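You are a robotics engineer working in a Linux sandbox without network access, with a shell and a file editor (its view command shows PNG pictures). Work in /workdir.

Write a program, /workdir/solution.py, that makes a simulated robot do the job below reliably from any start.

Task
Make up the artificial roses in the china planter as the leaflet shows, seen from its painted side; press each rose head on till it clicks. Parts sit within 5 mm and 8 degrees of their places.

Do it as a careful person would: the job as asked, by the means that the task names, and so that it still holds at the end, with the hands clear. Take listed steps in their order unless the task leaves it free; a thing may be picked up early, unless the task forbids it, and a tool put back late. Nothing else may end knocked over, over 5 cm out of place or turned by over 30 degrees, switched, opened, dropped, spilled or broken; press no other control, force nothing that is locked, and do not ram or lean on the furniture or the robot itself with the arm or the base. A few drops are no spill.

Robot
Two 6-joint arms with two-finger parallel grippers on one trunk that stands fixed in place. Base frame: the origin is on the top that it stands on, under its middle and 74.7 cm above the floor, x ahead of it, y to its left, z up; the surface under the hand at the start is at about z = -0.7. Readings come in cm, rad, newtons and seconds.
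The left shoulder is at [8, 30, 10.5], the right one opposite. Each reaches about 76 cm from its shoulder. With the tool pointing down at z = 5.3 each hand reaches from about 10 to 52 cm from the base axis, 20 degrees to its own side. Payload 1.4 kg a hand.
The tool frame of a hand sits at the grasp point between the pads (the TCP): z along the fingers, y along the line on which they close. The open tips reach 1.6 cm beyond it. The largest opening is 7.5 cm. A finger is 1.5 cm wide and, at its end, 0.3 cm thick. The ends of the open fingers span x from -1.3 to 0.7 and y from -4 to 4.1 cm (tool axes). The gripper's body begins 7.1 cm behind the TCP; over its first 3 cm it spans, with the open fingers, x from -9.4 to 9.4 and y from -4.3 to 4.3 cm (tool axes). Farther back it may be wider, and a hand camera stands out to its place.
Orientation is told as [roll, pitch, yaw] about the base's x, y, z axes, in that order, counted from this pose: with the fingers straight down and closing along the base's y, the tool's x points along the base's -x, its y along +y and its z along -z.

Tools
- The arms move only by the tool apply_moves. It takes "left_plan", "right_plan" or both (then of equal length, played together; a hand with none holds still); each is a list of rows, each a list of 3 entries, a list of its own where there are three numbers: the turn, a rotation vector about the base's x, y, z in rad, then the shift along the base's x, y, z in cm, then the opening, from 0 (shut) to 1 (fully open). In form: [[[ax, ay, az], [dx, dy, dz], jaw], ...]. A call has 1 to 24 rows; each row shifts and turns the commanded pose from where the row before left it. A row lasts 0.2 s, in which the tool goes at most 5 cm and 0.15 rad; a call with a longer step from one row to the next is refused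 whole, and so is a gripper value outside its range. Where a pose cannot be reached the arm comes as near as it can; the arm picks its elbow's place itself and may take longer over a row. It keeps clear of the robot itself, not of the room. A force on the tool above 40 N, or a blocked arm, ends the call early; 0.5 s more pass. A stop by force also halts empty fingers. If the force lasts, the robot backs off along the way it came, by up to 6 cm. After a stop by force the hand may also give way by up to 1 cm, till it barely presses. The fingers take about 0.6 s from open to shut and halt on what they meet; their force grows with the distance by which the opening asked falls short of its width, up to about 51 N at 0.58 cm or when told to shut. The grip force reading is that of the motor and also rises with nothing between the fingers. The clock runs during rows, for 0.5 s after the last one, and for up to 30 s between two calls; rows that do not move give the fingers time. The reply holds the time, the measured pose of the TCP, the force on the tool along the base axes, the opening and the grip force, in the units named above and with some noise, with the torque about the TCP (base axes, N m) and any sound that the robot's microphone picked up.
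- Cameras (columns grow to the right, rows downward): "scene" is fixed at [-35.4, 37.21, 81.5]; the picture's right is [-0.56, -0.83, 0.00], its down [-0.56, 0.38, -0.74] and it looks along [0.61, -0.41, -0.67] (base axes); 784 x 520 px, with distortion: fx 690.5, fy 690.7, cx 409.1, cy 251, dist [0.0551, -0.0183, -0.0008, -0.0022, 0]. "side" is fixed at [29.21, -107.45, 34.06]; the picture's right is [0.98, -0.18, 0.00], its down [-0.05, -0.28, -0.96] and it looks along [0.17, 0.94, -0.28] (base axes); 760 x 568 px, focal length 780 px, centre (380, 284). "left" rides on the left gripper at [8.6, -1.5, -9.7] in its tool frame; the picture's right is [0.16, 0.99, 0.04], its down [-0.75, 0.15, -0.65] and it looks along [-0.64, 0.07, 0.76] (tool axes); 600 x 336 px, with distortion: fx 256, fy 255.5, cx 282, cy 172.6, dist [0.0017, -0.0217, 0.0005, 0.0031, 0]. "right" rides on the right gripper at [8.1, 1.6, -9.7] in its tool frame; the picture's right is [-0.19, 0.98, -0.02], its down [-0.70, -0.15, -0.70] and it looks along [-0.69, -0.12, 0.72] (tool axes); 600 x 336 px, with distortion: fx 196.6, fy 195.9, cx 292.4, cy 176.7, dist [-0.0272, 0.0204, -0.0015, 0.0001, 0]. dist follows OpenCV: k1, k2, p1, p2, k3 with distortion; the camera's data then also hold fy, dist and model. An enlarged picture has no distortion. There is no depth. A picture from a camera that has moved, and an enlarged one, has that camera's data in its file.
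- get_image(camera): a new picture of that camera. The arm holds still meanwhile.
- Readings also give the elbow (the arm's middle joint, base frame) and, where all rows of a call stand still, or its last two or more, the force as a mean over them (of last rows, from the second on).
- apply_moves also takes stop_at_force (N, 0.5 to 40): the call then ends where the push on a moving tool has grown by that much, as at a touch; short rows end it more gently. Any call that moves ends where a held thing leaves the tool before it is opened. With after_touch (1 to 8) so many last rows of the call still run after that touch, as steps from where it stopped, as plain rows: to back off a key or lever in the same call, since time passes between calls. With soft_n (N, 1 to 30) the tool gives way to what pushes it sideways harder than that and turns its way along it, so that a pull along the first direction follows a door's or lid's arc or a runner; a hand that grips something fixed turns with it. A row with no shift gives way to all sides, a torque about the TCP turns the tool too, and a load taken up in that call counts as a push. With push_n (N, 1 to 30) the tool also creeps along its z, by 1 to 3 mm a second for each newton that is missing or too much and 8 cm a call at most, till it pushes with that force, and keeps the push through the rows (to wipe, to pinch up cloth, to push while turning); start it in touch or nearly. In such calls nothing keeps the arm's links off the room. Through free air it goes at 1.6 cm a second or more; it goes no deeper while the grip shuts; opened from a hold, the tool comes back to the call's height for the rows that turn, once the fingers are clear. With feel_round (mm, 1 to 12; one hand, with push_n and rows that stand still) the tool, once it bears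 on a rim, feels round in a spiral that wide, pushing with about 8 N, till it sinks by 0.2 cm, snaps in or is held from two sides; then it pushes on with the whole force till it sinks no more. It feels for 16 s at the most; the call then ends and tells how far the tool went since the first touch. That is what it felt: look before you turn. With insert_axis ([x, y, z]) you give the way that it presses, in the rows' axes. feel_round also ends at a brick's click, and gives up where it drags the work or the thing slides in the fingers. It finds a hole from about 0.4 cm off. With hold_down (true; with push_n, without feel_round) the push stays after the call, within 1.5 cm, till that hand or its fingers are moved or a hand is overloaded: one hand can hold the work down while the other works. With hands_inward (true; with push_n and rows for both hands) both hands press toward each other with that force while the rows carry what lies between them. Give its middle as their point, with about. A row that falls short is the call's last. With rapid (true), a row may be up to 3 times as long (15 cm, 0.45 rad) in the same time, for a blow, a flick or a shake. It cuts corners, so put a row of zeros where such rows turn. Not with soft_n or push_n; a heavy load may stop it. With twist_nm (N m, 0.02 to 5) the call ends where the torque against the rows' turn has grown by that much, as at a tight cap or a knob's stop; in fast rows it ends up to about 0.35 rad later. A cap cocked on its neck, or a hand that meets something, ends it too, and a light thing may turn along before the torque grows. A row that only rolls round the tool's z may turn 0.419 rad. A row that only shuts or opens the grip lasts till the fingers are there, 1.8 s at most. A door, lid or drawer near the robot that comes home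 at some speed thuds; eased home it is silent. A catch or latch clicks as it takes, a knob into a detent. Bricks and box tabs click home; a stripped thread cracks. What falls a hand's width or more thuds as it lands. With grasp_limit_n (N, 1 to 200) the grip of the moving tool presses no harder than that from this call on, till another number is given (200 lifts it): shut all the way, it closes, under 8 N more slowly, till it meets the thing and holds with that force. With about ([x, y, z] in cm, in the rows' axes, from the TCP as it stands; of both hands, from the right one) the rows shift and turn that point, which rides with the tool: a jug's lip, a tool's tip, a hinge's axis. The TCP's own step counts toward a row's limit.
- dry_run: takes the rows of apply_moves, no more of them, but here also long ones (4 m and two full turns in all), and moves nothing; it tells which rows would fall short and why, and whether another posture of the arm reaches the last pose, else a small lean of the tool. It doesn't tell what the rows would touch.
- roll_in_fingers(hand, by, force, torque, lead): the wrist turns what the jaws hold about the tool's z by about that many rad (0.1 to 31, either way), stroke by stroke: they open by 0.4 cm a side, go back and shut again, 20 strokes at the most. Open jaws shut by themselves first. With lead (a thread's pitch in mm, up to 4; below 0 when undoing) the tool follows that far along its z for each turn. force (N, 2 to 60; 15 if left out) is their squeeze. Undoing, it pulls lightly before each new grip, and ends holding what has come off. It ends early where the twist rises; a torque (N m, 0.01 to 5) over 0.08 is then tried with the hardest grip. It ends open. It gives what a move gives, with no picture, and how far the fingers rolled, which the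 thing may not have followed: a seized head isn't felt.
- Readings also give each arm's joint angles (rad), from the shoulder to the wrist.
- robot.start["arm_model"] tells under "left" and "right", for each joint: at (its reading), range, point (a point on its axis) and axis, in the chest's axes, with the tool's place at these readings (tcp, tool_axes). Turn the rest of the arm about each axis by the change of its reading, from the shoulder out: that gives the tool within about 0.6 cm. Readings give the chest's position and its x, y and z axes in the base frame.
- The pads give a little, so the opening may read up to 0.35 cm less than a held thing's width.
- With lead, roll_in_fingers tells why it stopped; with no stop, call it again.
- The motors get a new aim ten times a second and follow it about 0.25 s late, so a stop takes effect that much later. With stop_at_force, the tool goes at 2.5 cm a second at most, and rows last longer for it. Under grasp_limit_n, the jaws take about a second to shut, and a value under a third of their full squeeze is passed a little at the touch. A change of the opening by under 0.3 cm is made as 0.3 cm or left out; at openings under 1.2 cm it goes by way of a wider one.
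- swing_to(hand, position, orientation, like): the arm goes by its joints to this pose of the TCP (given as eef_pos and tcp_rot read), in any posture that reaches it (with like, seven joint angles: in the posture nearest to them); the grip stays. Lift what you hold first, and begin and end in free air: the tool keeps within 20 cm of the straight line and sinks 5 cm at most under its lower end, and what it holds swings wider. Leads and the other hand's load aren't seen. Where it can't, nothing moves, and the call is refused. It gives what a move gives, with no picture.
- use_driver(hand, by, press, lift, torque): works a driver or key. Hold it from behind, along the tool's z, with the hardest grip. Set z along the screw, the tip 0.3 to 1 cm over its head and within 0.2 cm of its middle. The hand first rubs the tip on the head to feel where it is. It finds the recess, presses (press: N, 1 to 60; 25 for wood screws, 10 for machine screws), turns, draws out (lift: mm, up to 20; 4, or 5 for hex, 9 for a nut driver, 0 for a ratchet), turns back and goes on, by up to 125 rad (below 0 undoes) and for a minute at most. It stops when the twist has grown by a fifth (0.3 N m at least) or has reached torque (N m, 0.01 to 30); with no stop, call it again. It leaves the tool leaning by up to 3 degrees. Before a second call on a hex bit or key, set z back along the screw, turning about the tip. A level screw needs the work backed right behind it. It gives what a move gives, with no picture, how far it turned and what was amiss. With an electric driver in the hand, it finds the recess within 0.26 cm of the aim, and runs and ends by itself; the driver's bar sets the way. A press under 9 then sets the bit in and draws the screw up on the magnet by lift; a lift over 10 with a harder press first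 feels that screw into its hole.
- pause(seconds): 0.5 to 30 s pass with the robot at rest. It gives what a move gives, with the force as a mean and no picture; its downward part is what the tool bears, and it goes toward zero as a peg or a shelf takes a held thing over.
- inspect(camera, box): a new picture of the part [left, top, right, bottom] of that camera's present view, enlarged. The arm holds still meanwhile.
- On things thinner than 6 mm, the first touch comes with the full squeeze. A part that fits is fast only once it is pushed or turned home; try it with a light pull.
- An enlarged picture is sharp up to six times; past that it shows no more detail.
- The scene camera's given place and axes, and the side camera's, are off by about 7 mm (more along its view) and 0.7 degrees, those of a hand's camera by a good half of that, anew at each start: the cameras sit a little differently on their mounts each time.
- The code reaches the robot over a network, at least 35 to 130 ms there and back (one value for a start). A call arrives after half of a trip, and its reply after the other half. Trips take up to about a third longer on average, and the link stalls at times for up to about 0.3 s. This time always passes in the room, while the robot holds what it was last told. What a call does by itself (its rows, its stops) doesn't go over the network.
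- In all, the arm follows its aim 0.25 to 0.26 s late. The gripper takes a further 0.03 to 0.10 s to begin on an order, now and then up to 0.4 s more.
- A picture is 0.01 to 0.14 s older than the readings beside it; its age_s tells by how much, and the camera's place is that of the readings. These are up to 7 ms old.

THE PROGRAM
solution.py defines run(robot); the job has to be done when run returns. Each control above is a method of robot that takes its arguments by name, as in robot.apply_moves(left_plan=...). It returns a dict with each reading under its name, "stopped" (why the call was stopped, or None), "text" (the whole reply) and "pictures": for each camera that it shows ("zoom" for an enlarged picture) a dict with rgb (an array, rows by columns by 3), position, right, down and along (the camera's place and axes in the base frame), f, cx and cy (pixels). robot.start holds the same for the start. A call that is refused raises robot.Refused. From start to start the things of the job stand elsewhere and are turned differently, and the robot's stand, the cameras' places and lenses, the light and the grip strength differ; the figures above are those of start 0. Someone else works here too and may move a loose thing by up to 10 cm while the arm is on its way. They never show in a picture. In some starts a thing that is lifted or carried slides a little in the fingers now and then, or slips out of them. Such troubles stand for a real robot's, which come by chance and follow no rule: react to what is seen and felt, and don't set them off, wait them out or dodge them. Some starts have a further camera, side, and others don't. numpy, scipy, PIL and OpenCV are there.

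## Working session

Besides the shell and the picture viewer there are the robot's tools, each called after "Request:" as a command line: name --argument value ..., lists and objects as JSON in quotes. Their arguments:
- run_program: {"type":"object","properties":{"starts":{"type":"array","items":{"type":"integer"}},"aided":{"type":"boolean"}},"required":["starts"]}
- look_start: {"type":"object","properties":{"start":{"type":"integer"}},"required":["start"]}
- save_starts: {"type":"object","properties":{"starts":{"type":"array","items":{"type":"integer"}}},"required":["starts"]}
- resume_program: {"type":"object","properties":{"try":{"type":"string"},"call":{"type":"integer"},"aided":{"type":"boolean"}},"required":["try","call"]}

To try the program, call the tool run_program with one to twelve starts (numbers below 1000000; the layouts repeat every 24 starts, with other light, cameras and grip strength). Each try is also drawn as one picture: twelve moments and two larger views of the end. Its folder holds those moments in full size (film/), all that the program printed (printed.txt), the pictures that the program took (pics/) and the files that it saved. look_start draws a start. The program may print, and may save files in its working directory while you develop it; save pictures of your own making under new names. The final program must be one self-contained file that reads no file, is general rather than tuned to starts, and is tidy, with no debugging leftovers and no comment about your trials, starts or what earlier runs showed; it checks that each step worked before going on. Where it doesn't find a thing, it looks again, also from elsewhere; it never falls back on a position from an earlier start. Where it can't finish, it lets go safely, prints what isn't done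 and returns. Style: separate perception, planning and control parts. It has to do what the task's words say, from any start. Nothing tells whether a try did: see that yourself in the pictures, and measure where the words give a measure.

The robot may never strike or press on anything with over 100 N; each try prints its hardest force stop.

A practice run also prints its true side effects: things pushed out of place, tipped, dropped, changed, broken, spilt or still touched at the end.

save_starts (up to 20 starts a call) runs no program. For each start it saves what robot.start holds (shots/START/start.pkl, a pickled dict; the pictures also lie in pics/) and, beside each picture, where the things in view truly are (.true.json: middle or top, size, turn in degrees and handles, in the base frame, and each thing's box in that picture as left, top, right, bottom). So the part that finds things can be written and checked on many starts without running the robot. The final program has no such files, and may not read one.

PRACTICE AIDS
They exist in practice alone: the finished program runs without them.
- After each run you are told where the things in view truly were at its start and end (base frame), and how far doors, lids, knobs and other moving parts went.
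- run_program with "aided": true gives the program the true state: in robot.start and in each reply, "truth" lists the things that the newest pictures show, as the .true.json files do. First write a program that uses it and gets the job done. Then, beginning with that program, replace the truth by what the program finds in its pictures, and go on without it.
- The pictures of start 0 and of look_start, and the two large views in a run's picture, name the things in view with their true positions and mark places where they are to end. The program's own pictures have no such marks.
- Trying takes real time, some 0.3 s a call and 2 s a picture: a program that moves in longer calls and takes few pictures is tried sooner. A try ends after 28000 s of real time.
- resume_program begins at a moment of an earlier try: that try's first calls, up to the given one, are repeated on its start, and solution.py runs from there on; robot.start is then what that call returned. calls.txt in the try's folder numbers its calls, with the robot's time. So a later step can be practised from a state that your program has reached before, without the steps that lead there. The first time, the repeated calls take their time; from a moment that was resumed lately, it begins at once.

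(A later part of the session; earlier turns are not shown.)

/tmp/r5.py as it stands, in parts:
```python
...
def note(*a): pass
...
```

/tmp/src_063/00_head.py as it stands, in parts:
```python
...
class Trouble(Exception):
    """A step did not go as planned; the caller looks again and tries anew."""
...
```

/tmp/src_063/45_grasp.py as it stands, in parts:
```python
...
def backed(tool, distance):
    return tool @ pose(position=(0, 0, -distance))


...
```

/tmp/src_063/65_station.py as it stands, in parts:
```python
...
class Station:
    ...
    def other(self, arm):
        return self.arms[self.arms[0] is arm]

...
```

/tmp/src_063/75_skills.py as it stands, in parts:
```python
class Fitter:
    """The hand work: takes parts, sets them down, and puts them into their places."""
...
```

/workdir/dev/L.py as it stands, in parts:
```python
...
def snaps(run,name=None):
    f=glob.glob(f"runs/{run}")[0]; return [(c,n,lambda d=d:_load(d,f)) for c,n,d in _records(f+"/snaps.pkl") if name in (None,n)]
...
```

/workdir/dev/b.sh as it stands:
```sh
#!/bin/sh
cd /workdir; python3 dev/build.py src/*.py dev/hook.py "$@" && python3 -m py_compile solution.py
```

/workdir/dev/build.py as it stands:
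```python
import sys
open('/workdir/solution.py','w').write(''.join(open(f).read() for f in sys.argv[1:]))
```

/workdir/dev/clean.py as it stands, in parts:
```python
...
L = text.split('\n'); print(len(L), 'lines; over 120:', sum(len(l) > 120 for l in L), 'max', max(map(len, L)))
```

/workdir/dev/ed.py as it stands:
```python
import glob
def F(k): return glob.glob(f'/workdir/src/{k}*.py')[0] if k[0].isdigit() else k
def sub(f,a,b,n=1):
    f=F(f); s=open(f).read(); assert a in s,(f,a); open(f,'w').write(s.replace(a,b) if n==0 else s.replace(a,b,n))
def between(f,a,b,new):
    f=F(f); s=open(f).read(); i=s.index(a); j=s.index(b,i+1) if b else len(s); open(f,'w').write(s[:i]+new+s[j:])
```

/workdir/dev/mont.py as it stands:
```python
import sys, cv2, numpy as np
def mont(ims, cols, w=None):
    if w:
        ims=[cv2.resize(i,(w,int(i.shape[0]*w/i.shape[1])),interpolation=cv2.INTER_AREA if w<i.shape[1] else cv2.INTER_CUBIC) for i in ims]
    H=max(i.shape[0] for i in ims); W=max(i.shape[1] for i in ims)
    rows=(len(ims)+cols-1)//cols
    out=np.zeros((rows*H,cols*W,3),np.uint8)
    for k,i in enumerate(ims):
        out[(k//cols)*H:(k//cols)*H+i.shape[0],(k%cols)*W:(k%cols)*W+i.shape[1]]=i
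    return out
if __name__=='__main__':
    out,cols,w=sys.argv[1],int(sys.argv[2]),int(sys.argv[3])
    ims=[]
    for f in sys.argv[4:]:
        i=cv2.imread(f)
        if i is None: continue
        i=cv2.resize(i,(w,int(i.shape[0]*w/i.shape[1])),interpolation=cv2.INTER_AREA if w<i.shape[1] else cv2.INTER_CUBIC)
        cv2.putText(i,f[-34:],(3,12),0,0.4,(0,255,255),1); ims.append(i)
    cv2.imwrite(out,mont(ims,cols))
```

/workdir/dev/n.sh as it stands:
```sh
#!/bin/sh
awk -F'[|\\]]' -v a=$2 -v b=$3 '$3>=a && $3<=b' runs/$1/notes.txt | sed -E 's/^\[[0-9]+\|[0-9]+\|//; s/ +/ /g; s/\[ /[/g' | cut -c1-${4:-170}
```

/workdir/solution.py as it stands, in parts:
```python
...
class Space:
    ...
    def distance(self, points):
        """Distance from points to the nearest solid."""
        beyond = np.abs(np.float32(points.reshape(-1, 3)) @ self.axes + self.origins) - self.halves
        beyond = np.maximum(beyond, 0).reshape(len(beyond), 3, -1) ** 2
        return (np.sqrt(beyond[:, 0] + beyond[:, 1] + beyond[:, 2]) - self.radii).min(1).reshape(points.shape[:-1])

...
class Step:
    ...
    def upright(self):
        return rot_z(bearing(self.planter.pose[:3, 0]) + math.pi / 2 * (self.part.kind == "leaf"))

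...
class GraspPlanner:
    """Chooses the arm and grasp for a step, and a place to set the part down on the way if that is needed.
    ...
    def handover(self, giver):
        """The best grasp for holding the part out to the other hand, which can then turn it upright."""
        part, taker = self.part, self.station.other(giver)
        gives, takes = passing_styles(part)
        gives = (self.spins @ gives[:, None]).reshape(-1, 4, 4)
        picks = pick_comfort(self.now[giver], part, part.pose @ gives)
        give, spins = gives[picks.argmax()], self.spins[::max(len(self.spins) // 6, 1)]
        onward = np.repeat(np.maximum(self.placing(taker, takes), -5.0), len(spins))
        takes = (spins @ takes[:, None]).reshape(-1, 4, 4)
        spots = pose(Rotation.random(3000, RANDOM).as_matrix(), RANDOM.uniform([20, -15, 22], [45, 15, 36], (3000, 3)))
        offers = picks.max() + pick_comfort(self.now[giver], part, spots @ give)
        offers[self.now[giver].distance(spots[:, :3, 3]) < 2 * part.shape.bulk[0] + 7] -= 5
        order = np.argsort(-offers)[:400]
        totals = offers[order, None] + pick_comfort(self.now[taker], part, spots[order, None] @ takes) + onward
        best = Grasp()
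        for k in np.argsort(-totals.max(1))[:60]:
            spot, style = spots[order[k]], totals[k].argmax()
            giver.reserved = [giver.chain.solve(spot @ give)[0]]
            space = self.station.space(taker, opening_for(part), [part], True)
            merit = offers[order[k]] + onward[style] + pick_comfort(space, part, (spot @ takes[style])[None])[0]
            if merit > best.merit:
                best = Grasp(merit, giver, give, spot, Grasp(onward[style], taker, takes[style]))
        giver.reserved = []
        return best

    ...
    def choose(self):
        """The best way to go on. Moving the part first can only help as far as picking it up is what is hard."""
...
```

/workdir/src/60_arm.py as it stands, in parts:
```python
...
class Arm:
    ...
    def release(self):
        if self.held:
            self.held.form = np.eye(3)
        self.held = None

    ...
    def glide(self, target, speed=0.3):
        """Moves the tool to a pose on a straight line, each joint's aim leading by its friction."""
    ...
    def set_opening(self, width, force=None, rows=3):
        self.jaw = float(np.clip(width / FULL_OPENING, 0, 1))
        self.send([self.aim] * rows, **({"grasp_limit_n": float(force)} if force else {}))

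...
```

```bash
cd /workdir && cat > /tmp/fault.py <<'E'

RESUME = ("063_start258", 711, 99)
_take, _count = Fitter.take, [0]
def _faulty(self, part, grasp, look=True):
    giver = self.station.other(grasp.arm)
    if giver.held is part:
        _count[0] += 1
        if _count[0] == 1:
            note("FAULT taker slides off")
            _take(self, part, grasp, look)
            grasp.arm.release()
            grasp.arm.set_opening(0.0, 1.0, 3)
            grasp.arm.glide(backed(grasp.arm.pose, 4.0))
            grasp.arm.set_opening(0.0, 1.0, 8)
            raise Trouble("no stop came")
        if _count[0] == 2:
            note("FAULT lost in the air")
            giver.set_opening(6.5)
    return _take(self, part, grasp, look)
Fitter.take = _faulty
E
dev/b.sh /tmp/fault.py && echo built
```

```text
built
```

Request:
resume_program --try "063_start258" --call 711

```text
start 258: the program ran to its end; ended at 1632 s after 292 calls; force stops 0; side effects: none; picture: runs/068_start258/film.png
truly, at the start (base frame, cm): china planter middle [38.9, 1.3, 2.3], turned 97.0 degrees; stem block middle [14.9, -5.1, 2.5], turned 90.0 degrees; short flower stem middle [39.4, 34.3, 6.1], turned -85.0 degrees; medium flower stem middle [40.6, 21.0, 7.9], turned -85.0 degrees; leaf pair middle [45.6, 30.5, 0.2], turned 172.0 degrees; long flower stem middle [38.8, 38.8, 9.7], turned -85.0 degrees; leaf pair middle [21.9, 38.1, 0.2], turned -167.0 degrees; medium flower stem middle [39.8, 29.9, 7.9], turned -85.0 degrees; leaf pair middle [17.2, 19.9, 0.2], turned 49.0 degrees; short flower stem middle [40.2, 25.4, 6.1], turned -85.0 degrees; yellow rose head middle [52.0, -13.2, 1.1], turned -85.0 degrees; white rose head middle [27.8, 3.8,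 1.1], turned -17.0 degrees; blue rose head middle [52.0, -46.2, 1.1], turned -144.0 degrees; red rose head middle [27.3, -9.9, 1.1], turned -64.0 degrees; pink rose head middle [16.8, -45.5, 1.1], turned 11.0 degrees; rose planter leaflet middle [64.8, 1.7, 11.8], turned -88.0 degrees
truly, at the end (base frame, cm): china planter middle [38.9, 1.3, 2.3], turned 97.0 degrees; stem block middle [38.8, 1.2, 3.6], turned 97.0 degrees; short flower stem middle [40.1, -9.2, 6.5], turned -100.0 degrees; medium flower stem middle [39.4, -4.0, 8.4], turned -99.0 degrees; leaf pair middle [38.8, 1.2, 15.1], turned 97.0 degrees; long flower stem middle [38.8, 1.2, 10.2], turned -126.0 degrees; leaf pair middle [38.3, 6.6, 11.5], turned 97.0 degrees; medium flower stem middle [38.2, 6.6, 8.4], turned -143.0 degrees; leaf pair middle [39.3, -4.0, 11.5], turned -81.0 degrees; short flower stem middle [37.6, 11.8, 6.5], turned -99.0 degrees; yellow rose head middle [40.1, -9.2, 13.6], turned -61.0 degrees; white rose head middle [39.4, -4.0, 17.2], turned 143.0 degrees; blue rose head middle [38.8, 1.2, 20.9], turned -49.0 degrees; red rose head middle [38.2, 6.6, 17.2], turned -60.0 degrees; pink rose head middle [37.6, 11.8, 13.6], turned -173.0 degrees
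```

```bash
cd /workdir && dev/n.sh 068_start258 0 200 140 | grep -v "\] white rose \[\|joint\|press\|enter\|confirm\|straight\|back" | uniq | head -40; python3 dev/clean.py && python3 -m py_compile solution.py && rm -rf /tmp/src_069 && cp -r src /tmp/src_069; df -h /workdir | tail -1
```

```text
0] take white rose -5.81 left tilt 2.84 [-0.23 -0.13 -0.54] [22.45 11.01 3.33] [27.04 -4.2 28.54]
3] place white rose 1.57 0.88 [22.37 11.07 3.44] [0.02 -0. -1. ] 0.96
9] grip [0.03 -0.06 0.13] 0.95 [-0.1 1.3 -0.8] 26.0
16] place white rose 0.64 0.96 [27.25 -4.53 28.03] [0.28 -0.91 -0.32] 1.0
16] FAULT taker slides off
16] take white rose -0.47 right tilt 0.6 [0.14 0.24 2.72] [27.25 -4.53 28.03] None
19] place white rose 0.99 0.99 [27.28 -4.33 27.8 ] [0.28 -0.9 -0.32] 1.0
24] grip [-0.07 -0.01 0.18] 3.8 [-0.6 -0.1 0.9] 16.1
26] !! apply_moves stopped in row 10 (right hand): the held thing left the tool; the commanded pose is now the measured one None
28] TROUBLE the right arm stopped short: stopped in row 10 (right hand): the held thing left the tool; the commanded pose is now the measure
32] carry -0.35 [-1.32 0.29 1.83 0.75 0.02 0.03]
48] place white rose 1.54 0.83 [14.91 -5.16 3.38] [0. -0.01 -1. ] 0.81
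48] take white rose -7.78 left tilt 2.84 [-0.23 -0.13 -0.54] [14.91 -5.16 3.38] [43.92 11.84 35.86]
51] place white rose 1.5 0.93 [14.96 -5.01 3.51] [0. -0.01 -1. ] 0.98
56] grip [0.14 -0.45 0.06] 0.97 [-0.7 1. 1.4] 20.4
64] place white rose 0.66 0.93 [44.11 11.65 35.01] [0.52 -0.85 -0.07] 1.0
64] FAULT lost in the air
65] !! apply_moves None thud
65] TROUBLE the white rose slipped out of the fingers
71] place white rose 0.6 0.94 [46.64 11.32 -0.07] [0.34 0.77 0.54] 1.0
75] place white rose 0.95 0.91 [47.86 12.44 0.1 ] [-0.13 0.62 0.78] 1.0
81] place planter 1.8 [0.82 0.94] 0.85 [38.7 1.23 0.1 ] [-0. -0. 1.]
81] take white rose -3.23 left tilt 0.68 [-0. -0.31 2.7 ] [47.86 12.44 0.1 ] None
86] place white rose 1.5 1.0 [47.84 12.58 0.06] [-0.12 0.62 0.77] 1.0
92] grip [-0.07 0.01 0. ] 3.94 [-0.5 0.1 -0.4] 15.9
94] carry -0.54 [-0.73 0.39 1.25 0.88 0.27 0.37]
111] !! apply_moves None snap
123] place white rose 1.07 0.84 [39.22 -4.1 15.91] [0.02 -0.03 1. ] 1.0
123] check white rose offset 0.05 high 0.03 twist 0.0 True
123] take red rose -1.02 left tilt 0.6 [-0.14 0.24 2.72] [27.29 -10.24 -0.36] None
127] place red rose 1.22 0.99 [27.37 -10.16 -0.46] [0. 0.07 1. ] 1.0
132] grip [-0.01 0.02 -0.29] 3.94 [-0.3 1.5 -1.2] 16.8
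134] carry -0.51 [-0.57 0.12 1.56 0.88 0.22 0.3 ]
150] MISS -0.04 0.1 [1. -0.4 0.7]
161] !! apply_moves None snap
171] place red rose 1.17 0.99 [38.09 6.53 15.89] [0.04 -0.02 1. ] 1.0
171] check red rose offset 0.06 high -0.07 twist 0.0 True
171] take blue rose -0.92 right tilt 0.6 [-0.2 0.2 2.72] [51.98 -46.18 -0.31] None
175] place blue rose 1.48 1.0 [52.21 -46.39 -0.45] [0.03 -0.04 1. ] 1.0
182] grip [-0.02 -0.01 -0.08] 4.01 [-1.8 1.1 0.3] 14.7
unused: []
undefined: []
locals plan_survey {'row'}
3106 lines; over 120: 0 max 120
/dev/vda        252G   17G   66G  20% /
```

```bash
cd /workdir && python3 - <<'E'
exec(open('dev/ed.py').read())
if "over bare table" not in open(F('45')).read():
    sub('45','''"""The best grasp for holding the part out to the other hand, which can then turn it upright."""''',
    '''"""The best grasp for holding the part out, best over bare table, to the other hand, which turns it upright."""''')
    sub('45',"""        order = np.argsort(-offers)[:400]
""","""        offers[self.now[giver].distance(spots[:, :3, 3] * [1, 1, 0]) < 7] -= 1
        order = np.argsort(-offers)[:400]
""")
E
cat > /tmp/g2.py <<'E'
exec(open('/workdir/dev/L.py').read())
for run,cs in (('068_start258',(0,48)),):
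    for c,n,get in snaps(run,'fetch'):
        if c in cs:
            job,step=get(); g=GraspPlanner(job.station,step).choose(); print(c,g.merit,g.spot[:3,3],g.taker.merit)
E
python3 /tmp/g2.py; python3 dev/clean.py && python3 -m py_compile solution.py && rm -rf /tmp/src_069 && cp -r src /tmp/src_069; grep -c "note(\|RESUME\|FAULT" solution.py; md5sum solution.py
```

```text
0 -6.813026594885408 [27.04 -4.2  28.54] -0.4695859938981729
48 -7.452343787458361 [24.37  2.41 32.72] -0.46958758195073547
unused: []
undefined: []
locals plan_survey {'row'}
3107 lines; over 120: 0 max 120
0
8aeb39aa59561188394178192cbf6e8d  solution.py
```

Request:
run_program --starts '[281,282,283,284,285,286,287,288,289,290,291,292]'

```text
start 281: the program ran to its end; ended at 3575 s after 2275 calls; force stops 0; side effects: none; picture: runs/069_start281/film.png
truly, at the start (base frame, cm): china planter middle [45.3, -18.5, 2.8], turned -99.0 degrees; stem block middle [23.4, -16.0, 3.1], turned 115.0 degrees; short flower stem middle [45.6, 16.0, 6.7], turned -96.0 degrees; medium flower stem middle [44.2, 2.5, 8.5], turned -96.0 degrees; leaf pair middle [60.7, 11.2, 0.7], turned 3.0 degrees; long flower stem middle [45.8, 20.5, 10.4], turned -96.0 degrees; leaf pair middle [39.7, 29.3, 0.7], turned 111.0 degrees; medium flower stem middle [45.1, 11.5, 8.5], turned -96.0 degrees; leaf pair middle [29.6, 3.7, 1.8], turned -89.0 degrees; short flower stem middle [44.6, 7.0, 6.7], turned -96.0 degrees; blue rose head middle [13.3, -51.4, 1.6], turned 108.0 degrees; pink rose head middle [33.3, -45.2, 2.7], turned 116.0 degrees; white rose head middle [19.0, -35.9, 1.6], turned -111.0 degrees; yellow rose head middle [29.4, -33.2, 1.6], turned 29.0 degrees; red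 rose head middle [33.6, -60.1, 2.7], turned -65.0 degrees; rose planter leaflet middle [62.7, -20.7, 13.3], turned -95.0 degrees
truly, at the end (base frame, cm): china planter middle [45.3, -18.5, 2.8], turned -99.0 degrees; stem block middle [45.3, -18.5, 4.1], turned 81.0 degrees; short flower stem middle [47.1, -7.8, 7.1], turned -126.0 degrees; medium flower stem middle [46.2, -13.2, 9.0], turned -114.0 degrees; leaf pair middle [44.5, -23.8, 12.1], turned -100.0 degrees; long flower stem middle [45.4, -18.4, 10.8], turned -150.0 degrees; leaf pair middle [45.4, -18.4, 15.8], turned -92.0 degrees; medium flower stem middle [44.5, -23.7, 9.0], turned -129.0 degrees; leaf pair middle [46.2, -13.2, 12.1], turned -97.0 degrees; short flower stem middle [48.5, -28.6, 5.1], turned -139.0 degrees; blue rose head middle [47.1, -7.8, 14.3], turned -129.0 degrees; pink rose head middle [33.3, -45.2, 2.7], turned 116.0 degrees; white rose head middle [19.0, -35.9, 1.6], turned -111.0 degrees; yellow rose head middle [29.3, -33.2, 1.6], turned 29.0 degrees; red rose head middle [44.6, -27.9, 11.1], turned -16.0 degrees
The roses are not made up: no hand can get at the red rose
Not done: the red rose is not in its place
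Not done: the pink rose is not in its place
Not done: the yellow rose is not in its place
Not done: the white rose is not in its place

start 282: the program ran to its end; ended at 1383 s after 925 calls; force stops 0; side effects: none; picture: runs/069_start282/film.png
truly, at the start (base frame, cm): china planter middle [38.9, 1.3, 2.3], turned 97.0 degrees; stem block middle [14.9, -5.1, 2.5], turned 90.0 degrees; short flower stem middle [39.4, 34.3, 6.1], turned -85.0 degrees; medium flower stem middle [40.6, 21.0, 7.9], turned -85.0 degrees; leaf pair middle [45.6, 30.5, 0.2], turned 172.0 degrees; long flower stem middle [38.8, 38.8, 9.7], turned -85.0 degrees; leaf pair middle [21.9, 38.1, 0.2], turned -167.0 degrees; medium flower stem middle [39.8, 29.9, 7.9], turned -85.0 degrees; leaf pair middle [17.2, 19.9, 0.2], turned 49.0 degrees; short flower stem middle [40.2, 25.4, 6.1], turned -85.0 degrees; yellow rose head middle [52.0, -13.2, 1.1], turned -85.0 degrees; white rose head middle [27.8, 3.8, 1.1], turned -17.0 degrees; blue rose head middle [52.0, -46.2, 1.1], turned -144.0 degrees; red rose head middle [27.3, -9.9, 1.1], turned -64.0 degrees; pink rose head middle [16.8, -45.5, 1.1], turned 11.0 degrees; rose planter leaflet middle [64.8, 1.7, 11.8], turned -88.0 degrees
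truly, at the end (base frame, cm): china planter middle [38.9, 1.3, 2.3], turned 97.0 degrees; stem block middle [38.9, 1.4, 3.6], turned 97.0 degrees; short flower stem middle [40.2, -9.2, 6.5], turned -99.0 degrees; medium flower stem middle [39.5, -4.0, 8.4], turned -114.0 degrees; leaf pair middle [38.8, 1.3, 15.1], turned 97.0 degrees; long flower stem middle [38.8, 1.4, 10.2], turned -129.0 degrees; leaf pair middle [39.5, -4.0, 11.5], turned -83.0 degrees; medium flower stem middle [38.2, 6.6, 8.4], turned -158.0 degrees; leaf pair middle [38.2, 6.5, 11.5], turned 96.0 degrees; short flower stem middle [37.6, 11.9, 6.5], turned -98.0 degrees; yellow rose head middle [40.2, -9.2, 13.6], turned -53.0 degrees; white rose head middle [39.5, -4.0, 17.2], turned 29.0 degrees; blue rose head middle [38.8, 1.3, 20.9], turned -75.0 degrees; red rose head middle [38.2, 6.6, 17.2], turned -61.0 degrees; pink rose head middle [37.6, 11.9, 13.6], turned 153.0 degrees

start 283: the program ran to its end; ended at 1734 s after 1071 calls; force stops 0; side effects: none; picture: runs/069_start283/film.png
truly, at the start (base frame, cm): china planter middle [41.3, 12.8, 2.0], turned -88.0 degrees; stem block middle [9.6, -2.3, 2.2], turned 76.0 degrees; short flower stem middle [47.8, 43.9, 5.4], turned -97.0 degrees; medium flower stem middle [46.8, 35.9, 7.1], turned -97.0 degrees; leaf pair middle [28.1, 50.7, 0.1], turned -31.0 degrees; long flower stem middle [47.8, 48.2, 8.7], turned -103.0 degrees; leaf pair middle [23.9, 36.8, 0.1], turned -14.0 degrees; medium flower stem middle [47.3, 39.9, 7.1], turned -97.0 degrees; leaf pair middle [29.3, 25.1, 0.1], turned 158.0 degrees; short flower stem middle [46.3, 31.9, 5.4], turned -97.0 degrees; blue rose head middle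 [25.5, -39.0, 0.9], turned -14.0 degrees; pink rose head middle [45.1, -10.6, 0.9], turned -76.0 degrees; white rose head middle [54.7, -12.3, 0.9], turned 167.0 degrees; yellow rose head middle [46.9, -29.4, 0.9], turned -45.0 degrees; red rose head middle [37.8, -19.3, 1.8], turned -62.0 degrees
truly, at the end (base frame, cm): china planter middle [41.3, 12.8, 2.0], turned -88.0 degrees; stem block middle [41.3, 12.8, 3.1], turned 92.0 degrees; short flower stem middle [41.6, 3.2, 5.8], turned -120.0 degrees; medium flower stem middle [41.1, 17.6, 7.4], turned -133.0 degrees; leaf pair middle [41.1, 17.6, 10.3], turned -88.0 degrees; long flower stem middle [41.2, 12.8, 9.1], turned -159.0 degrees; leaf pair middle [41.4, 8.1, 10.3], turned -86.0 degrees; medium flower stem middle [41.4, 8.1, 7.4], turned -104.0 degrees; leaf pair middle [41.1, 12.8, 13.5], turned 91.0 degrees; short flower stem middle [41.0, 22.4, 5.8], turned -134.0 degrees; blue rose head middle [41.0, 22.4, 12.2], turned 106.0 degrees; pink rose head middle [41.1, 17.6, 15.5], turned -137.0 degrees; white rose head middle [41.2, 12.8, 18.7], turned 173.0 degrees; yellow rose head middle [41.4, 8.1, 15.5], turned 31.0 degrees; red rose head middle [41.6, 3.2, 12.2], turned -18.0 degrees

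start 284: the program ran to its end; ended at 1347 s after 903 calls; force stops 0; side effects: none; picture: runs/069_start284/film.png
truly, at the start (base frame, cm): china planter middle [41.4, -19.7, 2.0], turned 82.0 degrees; stem block middle [28.7, -23.6, 2.2], turned -81.0 degrees; short flower stem middle [39.4, 12.8, 5.6], turned -81.0 degrees; medium flower stem middle [41.5, 0.4, 7.2], turned -81.0 degrees; leaf pair middle [16.7, -9.4, 0.0], turned -172.0 degrees; long flower stem middle [38.4, 16.9, 8.9], turned -81.0 degrees; leaf pair middle [15.6, 12.4, 0.0], turned 92.0 degrees; medium flower stem middle [40.1, 8.7, 7.2], turned -81.0 degrees; leaf pair middle [33.4, 7.9, 0.0], turned -138.0 degrees; short flower stem middle [40.8, 4.5, 5.6], turned -81.0 degrees; blue rose head middle [54.2, -42.1, 0.8], turned 20.0 degrees; pink rose head middle [65.3, -53.6, 0.8], turned -19.0 degrees; white rose head middle [21.9, -39.0, 0.8], turned 116.0 degrees; yellow rose head middle [37.7, -42.4, 1.8], turned -156.0 degrees; red rose head middle [40.4, -59.5, 1.8], turned -169.0 degrees
truly, at the end (base frame, cm): china planter middle [41.4, -19.7, 2.0], turned 82.0 degrees; stem block middle [41.3, -19.6, 3.2], turned -98.0 degrees; short flower stem middle [42.8, -9.7, 6.0], turned -132.0 degrees; medium flower stem middle [40.6, -24.5, 7.6], turned -129.0 degrees; leaf pair middle [40.5, -24.5, 10.6], turned 80.0 degrees; long flower stem middle [41.2, -19.6, 9.3], turned -128.0 degrees; leaf pair middle [41.3, -19.6, 13.9], turned 81.0 degrees; medium flower stem middle [42.1, -14.6, 7.6], turned -98.0 degrees; leaf pair middle [42.1, -14.6, 10.6], turned 82.0 degrees; short flower stem middle [39.9, -29.5, 6.0], turned -130.0 degrees;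 blue rose head middle [39.9, -29.5, 12.6], turned 28.0 degrees; pink rose head middle [40.6, -24.5, 16.0], turned 91.0 degrees; white rose head middle [41.3, -19.5, 19.3], turned -149.0 degrees; yellow rose head middle [42.1, -14.6, 16.0], turned -56.0 degrees; red rose head middle [42.8, -9.7, 12.6], turned -73.0 degrees

start 285: the program ran to its end; ended at 1415 s after 895 calls; force stops 0; side effects: none; picture: runs/069_start285/film.png
truly, at the start (base frame, cm): china planter middle [37.1, -8.6, 2.5], turned -99.0 degrees; stem block middle [20.7, -16.9, 2.7], turned -100.0 degrees; short flower stem middle [47.7, 26.5, 6.2], turned -97.0 degrees; medium flower stem middle [46.2, 13.5, 8.0], turned -97.0 degrees; leaf pair middle [46.0, 39.7, 0.4], turned -106.0 degrees; long flower stem middle [47.9, 30.9, 9.8], turned -97.0 degrees; leaf pair middle [58.2, 21.7, 0.4], turned 69.0 degrees; medium flower stem middle [47.2, 22.0, 8.0], turned -97.0 degrees; leaf pair middle [17.6, 23.6, 0.4], turned -5.0 degrees; short flower stem middle [46.7, 17.8, 6.2], turned -97.0 degrees; blue rose head middle [21.3, -36.5, 1.3], turned 91.0 degrees; pink rose head middle [38.5, -55.2, 1.3], turned -3.0 degrees; red rose head middle [13.1, -48.8, 1.3], turned -105.0 degrees; white rose head middle [44.9, -28.6, 1.2], turned -13.0 degrees; yellow rose head middle [47.6, -17.9, 1.3], turned 51.0 degrees; rose planter leaflet middle [64.2, -13.8, 12.3], turned -92.0 degrees
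truly, at the end (base frame, cm): china planter middle [37.1, -8.6, 2.5], turned -99.0 degrees; stem block middle [37.1, -8.6, 3.7], turned -99.0 degrees; short flower stem middle [38.8, 1.7, 6.7], turned -129.0 degrees; medium flower stem middle [38.0, -3.5, 8.4], turned 172.0 degrees; leaf pair middle [37.9, -3.5, 11.5], turned -97.0 degrees; long flower stem middle [37.1, -8.5, 10.2], turned -144.0 degrees; leaf pair middle [37.0, -8.6, 15.0], turned -98.0 degrees; medium flower stem middle [36.2, -13.6, 8.4], turned -114.0 degrees; leaf pair middle [36.2, -13.6, 11.5], turned -98.0 degrees; short flower stem middle [35.5, -18.9, 6.7], turned -114.0 degrees; blue rose head middle [38.8, 1.7, 13.6], turned -127.0 degrees; pink rose head middle [38.0, -3.5, 17.1], turned 107.0 degrees; red rose head middle [37.1, -8.6, 20.7], turned 35.0 degrees; white rose head middle [36.2, -13.6, 17.1], turned 20.0 degrees; yellow rose head middle [35.5, -18.9, 13.6], turned 29.0 degrees

start 286: the program ran to its end; ended at 1523 s after 1037 calls; force stops 0; side effects: none; picture: runs/069_start286/film.png
truly, at the start (base frame, cm): china planter middle [44.0, -17.6, 2.1], turned -69.0 degrees; stem block middle [28.8, -24.6, 2.3], turned -84.0 degrees; short flower stem middle [40.2, 1.3, 5.8], turned -76.0 degrees; medium flower stem middle [37.0, 13.6, 7.5], turned -76.0 degrees; leaf pair middle [10.6, -13.0, 0.1], turned -54.0 degrees; long flower stem middle [35.7, 17.7, 9.2], turned -76.0 degrees; leaf pair middle [41.4, 25.2, 0.1], turned 45.0 degrees; medium flower stem middle [38.1, 9.5, 7.5], turned -76.0 degrees; leaf pair middle [15.9, -1.5, 0.1], turned 114.0 degrees; short flower stem middle [39.2, 5.4, 5.8], turned -76.0 degrees; blue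 rose head middle [59.4, -41.0, 1.0], turned 12.0 degrees; pink rose head middle [67.8, -42.0, 1.0], turned 151.0 degrees; red rose head middle [49.9, -53.3, 2.0], turned -169.0 degrees; white rose head middle [38.8, -38.8, 1.0], turned -143.0 degrees; yellow rose head middle [27.7, -43.4, 1.0], turned -104.0 degrees
truly, at the end (base frame, cm): china planter middle [44.0, -17.6, 2.1], turned -69.0 degrees; stem block middle [44.1, -17.6, 3.3], turned 111.0 degrees; short flower stem middle [47.7, -27.1, 6.2], turned -90.0 degrees; medium flower stem middle [42.3, -12.7, 7.9], turned -71.0 degrees; leaf pair middle [46.0, -22.2, 10.9], turned -66.0 degrees; long flower stem middle [44.1, -17.5, 9.6], turned -100.0 degrees; leaf pair middle [44.1, -17.6, 14.3], turned -69.0 degrees; medium flower stem middle [45.9, -22.2, 7.9], turned -97.0 degrees; leaf pair middle [42.3, -12.8, 10.9], turned 109.0 degrees; short flower stem middle [40.5, -8.0, 6.2], turned -84.0 degrees; blue rose head middle [40.5, -8.0, 12.9], turned 47.0 degrees; pink rose head middle [42.3, -12.7, 16.4], turned -155.0 degrees; red rose head middle [44.1, -17.5, 19.8], turned -118.0 degrees; white rose head middle [45.9, -22.2, 16.4], turned -136.0 degrees; yellow rose head middle [47.7, -27.1, 12.9], turned -83.0 degrees

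start 287: the program ran to its end; ended at 1674 s after 1070 calls; force stops 0; side effects: none; picture: runs/069_start287/film.png
truly, at the start (base frame, cm): china planter middle [34.9, 5.3, 2.1], turned -98.0 degrees; stem block middle [15.1, 13.8, 2.3], turned 89.0 degrees; short flower stem middle [40.2, 39.3, 5.5], turned -87.0 degrees; medium flower stem middle [40.9, 27.5, 7.1], turned -87.0 degrees; leaf pair middle [25.3, 45.1, 0.3], turned 35.0 degrees; long flower stem middle [39.7, 43.2, 8.7], turned -87.0 degrees; leaf pair middle [23.7, 28.1, 0.3], turned -175.0 degrees; medium flower stem middle [40.4, 35.4, 7.1], turned -87.0 degrees; leaf pair middle [45.2, -1.1, 0.2], turned -168.0 degrees; short flower stem middle [40.7, 31.4, 5.5], turned -87.0 degrees; blue rose head middle [26.6, -32.0, 1.0], turned 179.0 degrees; pink rose head middle [25.9, 6.3, 1.0], turned 74.0 degrees; red rose head middle [42.3, -24.9, 1.9], turned 42.0 degrees; white rose head middle [23.0, -12.5, 1.0], turned -62.0 degrees; yellow rose head middle [39.5, -41.2, 1.0], turned -97.0 degrees; rose planter leaflet middle [63.4, 17.3, 12.7], turned -84.0 degrees
truly, at the end (base frame, cm): china planter middle [34.9, 5.3, 2.1], turned -98.0 degrees; stem block middle [34.8, 5.4, 3.2], turned 82.0 degrees; short flower stem middle [33.4, -3.9, 5.8], turned 173.0 degrees; medium flower stem middle [35.5, 10.0, 7.4], turned -113.0 degrees; leaf pair middle [34.2, 0.7, 10.2], turned -99.0 degrees; long flower stem middle [34.8, 5.4, 9.0], turned -129.0 degrees; leaf pair middle [34.8, 5.3, 13.4], turned 82.0 degrees; medium flower stem middle [34.1, 0.7, 7.4], turned -99.0 degrees; leaf pair middle [35.5, 9.9, 10.2], turned -98.0 degrees; short flower stem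 middle [36.2, 14.6, 5.8], turned -128.0 degrees; blue rose head middle [36.2, 14.6, 12.1], turned -84.0 degrees; pink rose head middle [35.5, 10.0, 15.3], turned 142.0 degrees; red rose head middle [34.8, 5.3, 18.5], turned 94.0 degrees; white rose head middle [34.1, 0.7, 15.3], turned -84.0 degrees; yellow rose head middle [33.4, -3.9, 12.1], turned -54.0 degrees

start 288: the program ran to its end; ended at 1416 s after 918 calls; force stops 0; side effects: none; picture: runs/069_start288/film.png
truly, at the start (base frame, cm): china planter middle [39.2, -20.8, 2.2], turned -81.0 degrees; stem block middle [23.0, -24.7, 2.4], turned -71.0 degrees; short flower stem middle [40.9, 13.1, 5.7], turned -80.0 degrees; medium flower stem middle [42.4, 5.0, 7.4], turned -80.0 degrees; leaf pair middle [50.2, 3.3, 0.2], turned -171.0 degrees; long flower stem middle [39.2, 21.3, 9.1], turned -80.0 degrees; leaf pair middle [14.9, 14.4, 0.2], turned 76.0 degrees; medium flower stem middle [40.2, 17.2, 7.4], turned -80.0 degrees; leaf pair middle [24.5, 30.1, 0.2], turned -115.0 degrees; short flower stem middle [41.6, 9.1, 5.7], turned -80.0 degrees; yellow rose head middle [50.1, -20.1, 1.0], turned 112.0 degrees; white rose head middle [63.2, -41.9, 1.0], turned 136.0 degrees; blue rose head middle [34.6, -36.6, 1.0], turned 9.0 degrees; red rose head middle [56.5, -33.3, 1.0], turned 170.0 degrees; pink rose head middle [31.6, -48.1, 1.0], turned -133.0 degrees; rose planter leaflet middle [67.7, -8.5, 13.1], turned -79.0 degrees
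truly, at the end (base frame, cm): china planter middle [39.2, -20.9, 2.2], turned -81.0 degrees; stem block middle [39.3, -20.8, 3.4], turned 99.0 degrees; short flower stem middle [37.6, -11.0, 6.1], turned -141.0 degrees; medium flower stem middle [40.2, -25.8, 7.8], turned -97.0 degrees; leaf pair middle [39.4, -20.7, 14.1], turned 98.0 degrees; long flower stem middle [39.4, -20.8, 9.5], turned -113.0 degrees; leaf pair middle [38.5, -16.0, 10.7], turned -81.0 degrees; medium flower stem middle [38.6, -15.9, 7.8], turned -97.0 degrees; leaf pair middle [40.2, -25.8, 10.7], turned -82.0 degrees; short flower stem middle [40.9, -30.6, 6.1], turned -82.0 degrees; yellow rose head middle [37.6, -11.0, 12.7], turned 56.0 degrees; white rose head middle [38.6, -15.9, 16.1], turned -153.0 degrees; blue rose head middle [39.4, -20.8, 19.4], turned 17.0 degrees; red rose head middle [40.2, -25.8, 16.1], turned -163.0 degrees; pink rose head middle [40.9, -30.6, 12.7], turned -126.0 degrees

start 289: the program ran to its end; ended at 1329 s after 872 calls; force stops 0; side effects: none; picture: runs/069_start289/film.png
truly, at the start (base frame, cm): china planter middle [40.8, -10.1, 2.9], turned 99.0 degrees; stem block middle [22.2, -16.3, 3.1], turned -89.0 degrees; short flower stem middle [45.5, 20.7, 6.6], turned -92.0 degrees; medium flower stem middle [45.1, 7.9, 8.3], turned -92.0 degrees; leaf pair middle [28.5, 31.4, 0.9], turned 156.0 degrees; long flower stem middle [45.3, 25.0, 10.0], turned -92.0 degrees; leaf pair middle [24.2, 0.5, 0.9], turned 91.0 degrees; medium flower stem middle [45.3, 16.5, 8.3], turned -92.0 degrees; leaf pair middle [12.5, 0.8, 0.9], turned -179.0 degrees; short flower stem middle [45.2, 12.2, 6.6], turned -92.0 degrees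; yellow rose head middle [12.1, -42.8, 1.7], turned -178.0 degrees; white rose head middle [36.1, -30.8, 1.7], turned -56.0 degrees; blue rose head middle [18.9, -35.2, 1.7], turned 160.0 degrees; red rose head middle [50.5, -33.0, 1.7], turned 24.0 degrees; pink rose head middle [36.7, -43.0, 2.7], turned -128.0 degrees; rose planter leaflet middle [66.2, -18.4, 13.4], turned -92.0 degrees
truly, at the end (base frame, cm): china planter middle [40.8, -10.1, 2.9], turned 99.0 degrees; stem block middle [40.7, -10.0, 4.1], turned -80.0 degrees; short flower stem middle [39.1, 0.0, 7.0], turned -138.0 degrees; medium flower stem middle [41.6, -15.1, 8.7], turned -109.0 degrees; leaf pair middle [40.7, -10.0, 15.2], turned 99.0 degrees; long flower stem middle [40.7, -10.0, 10.4], turned -139.0 degrees; leaf pair middle [39.8, -5.0, 11.7], turned 98.0 degrees; medium flower stem middle [39.8, -5.0, 8.7], turned -155.0 degrees; leaf pair middle [41.6, -15.1, 11.7], turned 97.0 degrees; short flower stem middle [42.4, -20.1, 7.0], turned -110.0 degrees; yellow rose head middle [42.4, -20.1, 13.8], turned -154.0 degrees; white rose head middle [41.6, -15.1, 17.2], turned 3.0 degrees; blue rose head middle [40.6, -10.0, 20.7], turned -65.0 degrees; red rose head middle [39.8, -5.0, 17.2], turned 92.0 degrees; pink rose head middle [39.1, 0.0, 13.8], turned -31.0 degrees

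start 290: the program ran to its end; ended at 1379 s after 905 calls; force stops 0; side effects: none; picture: runs/069_start290/film.png
truly, at the start (base frame, cm): china planter middle [36.4, -1.9, 2.6], turned -97.0 degrees; stem block middle [20.1, -16.9, 2.7], turned -118.0 degrees; short flower stem middle [43.2, 9.7, 5.9], turned -90.0 degrees; medium flower stem middle [43.2, 21.5, 7.5], turned -90.0 degrees; leaf pair middle [48.6, 8.9, 0.7], turned -15.0 degrees; long flower stem middle [42.9, 25.4, 9.1], turned -90.0 degrees; leaf pair middle [18.4, 14.2, 0.7], turned -142.0 degrees; medium flower stem middle [43.2, 13.6, 7.5], turned -90.0 degrees; leaf pair middle [26.0, 36.9, 0.7], turned -82.0 degrees; short flower stem middle [43.2, 17.5, 5.9], turned -90.0 degrees; blue rose head middle [39.5, -49.5, 2.4], turned -38.0 degrees; yellow rose head middle [15.3, -36.6, 1.5], turned -121.0 degrees; white rose head middle [44.7, -28.2, 1.5], turned -9.0 degrees; red rose head middle [34.7, -35.7, 2.4], turned -149.0 degrees; pink rose head middle [46.7, -59.8, 1.5], turned -97.0 degrees; rose planter leaflet middle [64.1, -8.9, 13.6], turned -91.0 degrees
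truly, at the end (base frame, cm): china planter middle [36.4, -1.9, 2.6], turned -97.0 degrees; stem block middle [36.3, -1.8, 3.7], turned -97.0 degrees; short flower stem middle [35.1, -11.0, 6.3], turned -52.0 degrees; medium flower stem middle [35.7, -6.4, 7.9], turned -112.0 degrees; leaf pair middle [35.7, -6.4, 10.6], turned -97.0 degrees; long flower stem middle [36.4, -1.9, 9.5], turned -142.0 degrees; leaf pair middle [37.0, 2.8, 10.6], turned 87.0 degrees; medium flower stem middle [37.0, 2.8, 7.9], turned -94.0 degrees; leaf pair middle [36.4, -1.9, 13.8], turned -98.0 degrees; short flower stem middle [37.5, 7.4, 6.3], turned -112.0 degrees; blue rose head middle [37.5, 7.4, 12.5], turned 47.0 degrees; yellow rose head middle [37.0, 2.8, 15.7], turned -51.0 degrees; white rose head middle [36.4, -1.9, 18.9], turned 33.0 degrees; red rose head middle [35.7, -6.4, 15.7], turned -68.0 degrees; pink rose head middle [35.1, -11.1, 12.5], turned 15.0 degrees

start 291: the program ran to its end; ended at 1675 s after 1037 calls; force stops 0; side effects: none; picture: runs/069_start291/film.png
truly, at the start (base frame, cm): china planter middle [40.7, -20.7, 2.5], turned -82.0 degrees; stem block middle [26.8, -23.5, 2.7], turned 82.0 degrees; short flower stem middle [37.9, 15.5, 6.3], turned -77.0 degrees; medium flower stem middle [39.8, 6.7, 8.1], turned -77.0 degrees; leaf pair middle [18.9, -6.4, 0.4], turned -80.0 degrees; long flower stem middle [36.6, 19.8, 9.9], turned -77.0 degrees; leaf pair middle [21.5, 25.2, 0.4], turned -69.0 degrees; medium flower stem middle [40.8, 2.4, 8.1], turned -77.0 degrees; leaf pair middle [49.7, -10.3, 0.4], turned -153.0 degrees; short flower stem middle [38.8, 11.1, 6.3], turned -77.0 degrees; blue rose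 head middle [48.3, -40.1, 2.3], turned -7.0 degrees; pink rose head middle [23.3, -41.8, 1.2], turned -22.0 degrees; red rose head middle [31.0, -66.0, 1.2], turned 122.0 degrees; yellow rose head middle [65.9, -42.6, 1.2], turned 86.0 degrees; white rose head middle [27.1, -53.4, 1.2], turned 47.0 degrees
truly, at the end (base frame, cm): china planter middle [40.7, -20.7, 2.5], turned -82.0 degrees; stem block middle [40.8, -20.6, 3.7], turned 98.0 degrees; short flower stem middle [39.2, -10.1, 6.7], turned -97.0 degrees; medium flower stem middle [40.0, -15.2, 8.5], turned -96.0 degrees; leaf pair middle [41.6, -25.8, 11.7], turned -82.0 degrees; long flower stem middle [40.8, -20.5, 10.3], turned -126.0 degrees; leaf pair middle [40.9, -20.5, 15.3], turned -82.0 degrees; medium flower stem middle [41.6, -25.8, 8.5], turned -98.0 degrees; leaf pair middle [40.0, -15.2, 11.7], turned 98.0 degrees; short flower stem middle [42.4, -31.0, 6.7], turned -126.0 degrees; blue rose head middle [39.2, -10.1, 13.8], turned 13.0 degrees; pink rose head middle [40.0, -15.2, 17.4], turned 47.0 degrees; red rose head middle [40.8, -20.5, 21.1], turned -134.0 degrees; yellow rose head middle [41.5, -25.9, 17.4], turned 98.0 degrees; white rose head middle [42.4, -31.0, 13.8], turned 85.0 degrees

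start 292: the program ran to its end; ended at 1480 s after 949 calls; force stops 0; side effects: none; picture: runs/069_start292/film.png
truly, at the start (base frame, cm): china planter middle [30.8, 10.6, 2.0], turned -79.0 degrees; stem block middle [21.6, 4.6, 2.2], turned 95.0 degrees; short flower stem middle [31.7, 30.6, 5.5], turned -78.0 degrees; medium flower stem middle [29.1, 42.5, 7.1], turned -78.0 degrees; leaf pair middle [-1.1, 8.7, 0.1], turned -66.0 degrees; long flower stem middle [28.0, 46.4, 8.7], turned -78.0 degrees; leaf pair middle [15.3, 53.8, 0.1], turned 152.0 degrees; medium flower stem middle [30.8, 34.6, 7.1], turned -78.0 degrees; leaf pair middle [21.0, 41.6, 0.1], turned 122.0 degrees; short flower stem middle [30.0, 38.5, 5.5], turned -78.0 degrees; yellow rose head middle [43.1, -2.5, 0.9], turned -171.0 degrees; blue rose head middle [20.9, -34.2, 0.9], turned 159.0 degrees; red rose head middle [40.1, 18.4, 0.9], turned 102.0 degrees; white rose head middle [18.2, -23.1, 0.9], turned -131.0 degrees; pink rose head middle [37.4, -16.2, 1.9], turned -169.0 degrees
truly, at the end (base frame, cm): china planter middle [30.8, 10.6, 2.0], turned -79.0 degrees; stem block middle [30.8, 10.6, 3.2], turned 101.0 degrees; short flower stem middle [28.9, 20.0, 5.9], turned -108.0 degrees; medium flower stem middle [31.7, 5.8, 7.5], turned -169.0 degrees; leaf pair middle [30.7, 10.6, 13.6], turned 99.0 degrees; long flower stem middle [30.7, 10.6, 9.1], turned 176.0 degrees; leaf pair middle [29.8, 15.3, 10.3], turned 98.0 degrees; medium flower stem middle [29.8, 15.4, 7.5], turned -168.0 degrees; leaf pair middle [31.6, 5.9, 10.3], turned -79.0 degrees; short flower stem middle [32.6, 1.2, 5.9], turned -170.0 degrees; yellow rose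 head middle [28.9, 20.0, 12.2], turned 130.0 degrees; blue rose head middle [29.8, 15.4, 15.5], turned -55.0 degrees; red rose head middle [30.7, 10.6, 18.8], turned -52.0 degrees; white rose head middle [31.7, 5.8, 15.5], turned -133.0 degrees; pink rose head middle [32.6, 1.2, 12.2], turned -175.0 degrees
```

```bash
cd /workdir; md5sum solution.py; ls runs/069_start281 | head -20; cat runs/069_start281/printed.txt | tail -30; grep -n swing_to runs/069_start281/calls.txt | head -80
```

```text
8aeb39aa59561188394178192cbf6e8d  solution.py
calls.txt
film
film.png
pics
printed.txt
solution.py
The roses are not made up: no hand can get at the red rose
Not done: the red rose is not in its place
Not done: the pink rose is not in its place
Not done: the yellow rose is not in its place
Not done: the white rose is not in its place
670:670 1026.9 s swing_to
671:671 1027.7 s swing_to
755:755 1161.6 s swing_to
756:756 1162.5 s swing_to
931:931 1394.1 s swing_to
932:932 1394.9 s swing_to
960:960 1438.1 s swing_to
961:961 1438.9 s swing_to
1250:1250 1908.0 s swing_to
1251:1251 1908.8 s swing_to
1417:1417 2162.0 s swing_to
1418:1418 2162.8 s swing_to
1481:1481 2267.8 s swing_to
1482:1482 2268.6 s swing_to
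1590:1590 2456.3 s swing_to
1591:1591 2457.2 s swing_to
1748:1748 2695.0 s swing_to
1749:1749 2695.8 s swing_to
1900:1900 2936.7 s swing_to
1901:1901 2937.5 s swing_to
2065:2065 3194.5 s swing_to
2066:2066 3195.3 s swing_to
2100:2100 3284.6 s swing_to
2101:2101 3285.4 s swing_to
2260:2260 3530.6 s swing_to
2261:2261 3531.4 s swing_to
```

```bash
cd /workdir; ls runs | tail -30; ls src dev; wc -l src/*.py; cat dev/pics.py
```

```text
063_start268
064_start269
064_start270
064_start271
064_start272
064_start273
064_start274
064_start275
064_start276
064_start277
064_start278
064_start279
064_start280
065_start275
065_start279
066_start279
067_start258
068_start258
069_start281
069_start282
069_start283
069_start284
069_start285
069_start286
069_start287
069_start288
069_start289
069_start290
069_start291
069_start292
dev:
L.py
aimdrift.py
ana4.py
ana4b.py
ask.py
b.sh
blk.py
build.py
calls.py
clean.py
close.py
det.py
ed.py
events.py
fake.py
fake2.py
feas.py
final.py
fit2.py
fit3.py
fiterr.py
fitkin.py
fitkin2.py
hook.py
leafgrip.py
leafyaw.py
lean.py
lean2.py
lean3.py
lean4.py
lib.py
lowjoint.py
match.py
mont.py
n.sh
off.py
perview.py
pics.py
ref.png
ref.py
refpose.npy
rosefit.py
rosejoint.py
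rosepose.py
roseprof.py
rosetilt.py
show.py
stiff.py
sum.py
tab.py
tab2.py
thread.py
twisttest.py
world.py

src:
00_head.py
10_geom.py
12_body.py
15_kit.py
20_view.py
25_leaflet.py
30_colour.py
32_fit.py
34_survey.py
40_space.py
45_grasp.py
60_arm.py
65_station.py
70_inspect.py
75_skills.py
    30 src/00_head.py
   189 src/10_geom.py
    63 src/12_body.py
   177 src/15_kit.py
    76 src/20_view.py
   203 src/25_leaflet.py
    88 src/30_colour.py
   288 src/32_fit.py
   167 src/34_survey.py
   222 src/40_space.py
   430 src/45_grasp.py
   270 src/60_arm.py
   223 src/65_station.py
   288 src/70_inspect.py
   422 src/75_skills.py
  3136 total
import sys,glob,os,cv2,numpy as np
run,a,b=sys.argv[1],int(sys.argv[2]),int(sys.argv[3]); W=int(os.environ.get('W',320)); H=W*9//16+2
d=glob.glob('runs/'+run)[0]
fs=sorted(glob.glob(d+'/pics/*_zoom.png'),key=lambda f:int(os.path.basename(f).split('_')[0]))
L=[l.split() for l in open(d+'/calls.txt') if l[0].isdigit()]
calls=[(int(l[0]),l[1]) for l in L if l[3]=='inspect']
print(len(fs),len(calls)); ims=[]
print(' '.join(f"{l[0]}:{l[3][0]}{float(l[1]):.0f}" for l in L if a<=int(l[0])<=b))
for (c,t),f in zip(calls,fs):
    if a<=c<=b:
        im=cv2.imread(f)[::-1,::-1]; h,w=im.shape[:2]; k=min(W/w,H/h); im=cv2.resize(im,None,fx=k,fy=k,interpolation=cv2.INTER_AREA); o=np.zeros((H,W,3),np.uint8); o[:im.shape[0],:im.shape[1]]=im[:H,:W]
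        cv2.putText(o,f'{c} {t}',(3,14),0,.5,(0,255,255),1); ims.append(o)
n=1280//W
while len(ims)%n: ims.append(np.zeros_like(ims[0]))
cv2.imwrite('/tmp/m.png',np.vstack([np.hstack(ims[i:i+n]) for i in range(0,len(ims),n)]))
```

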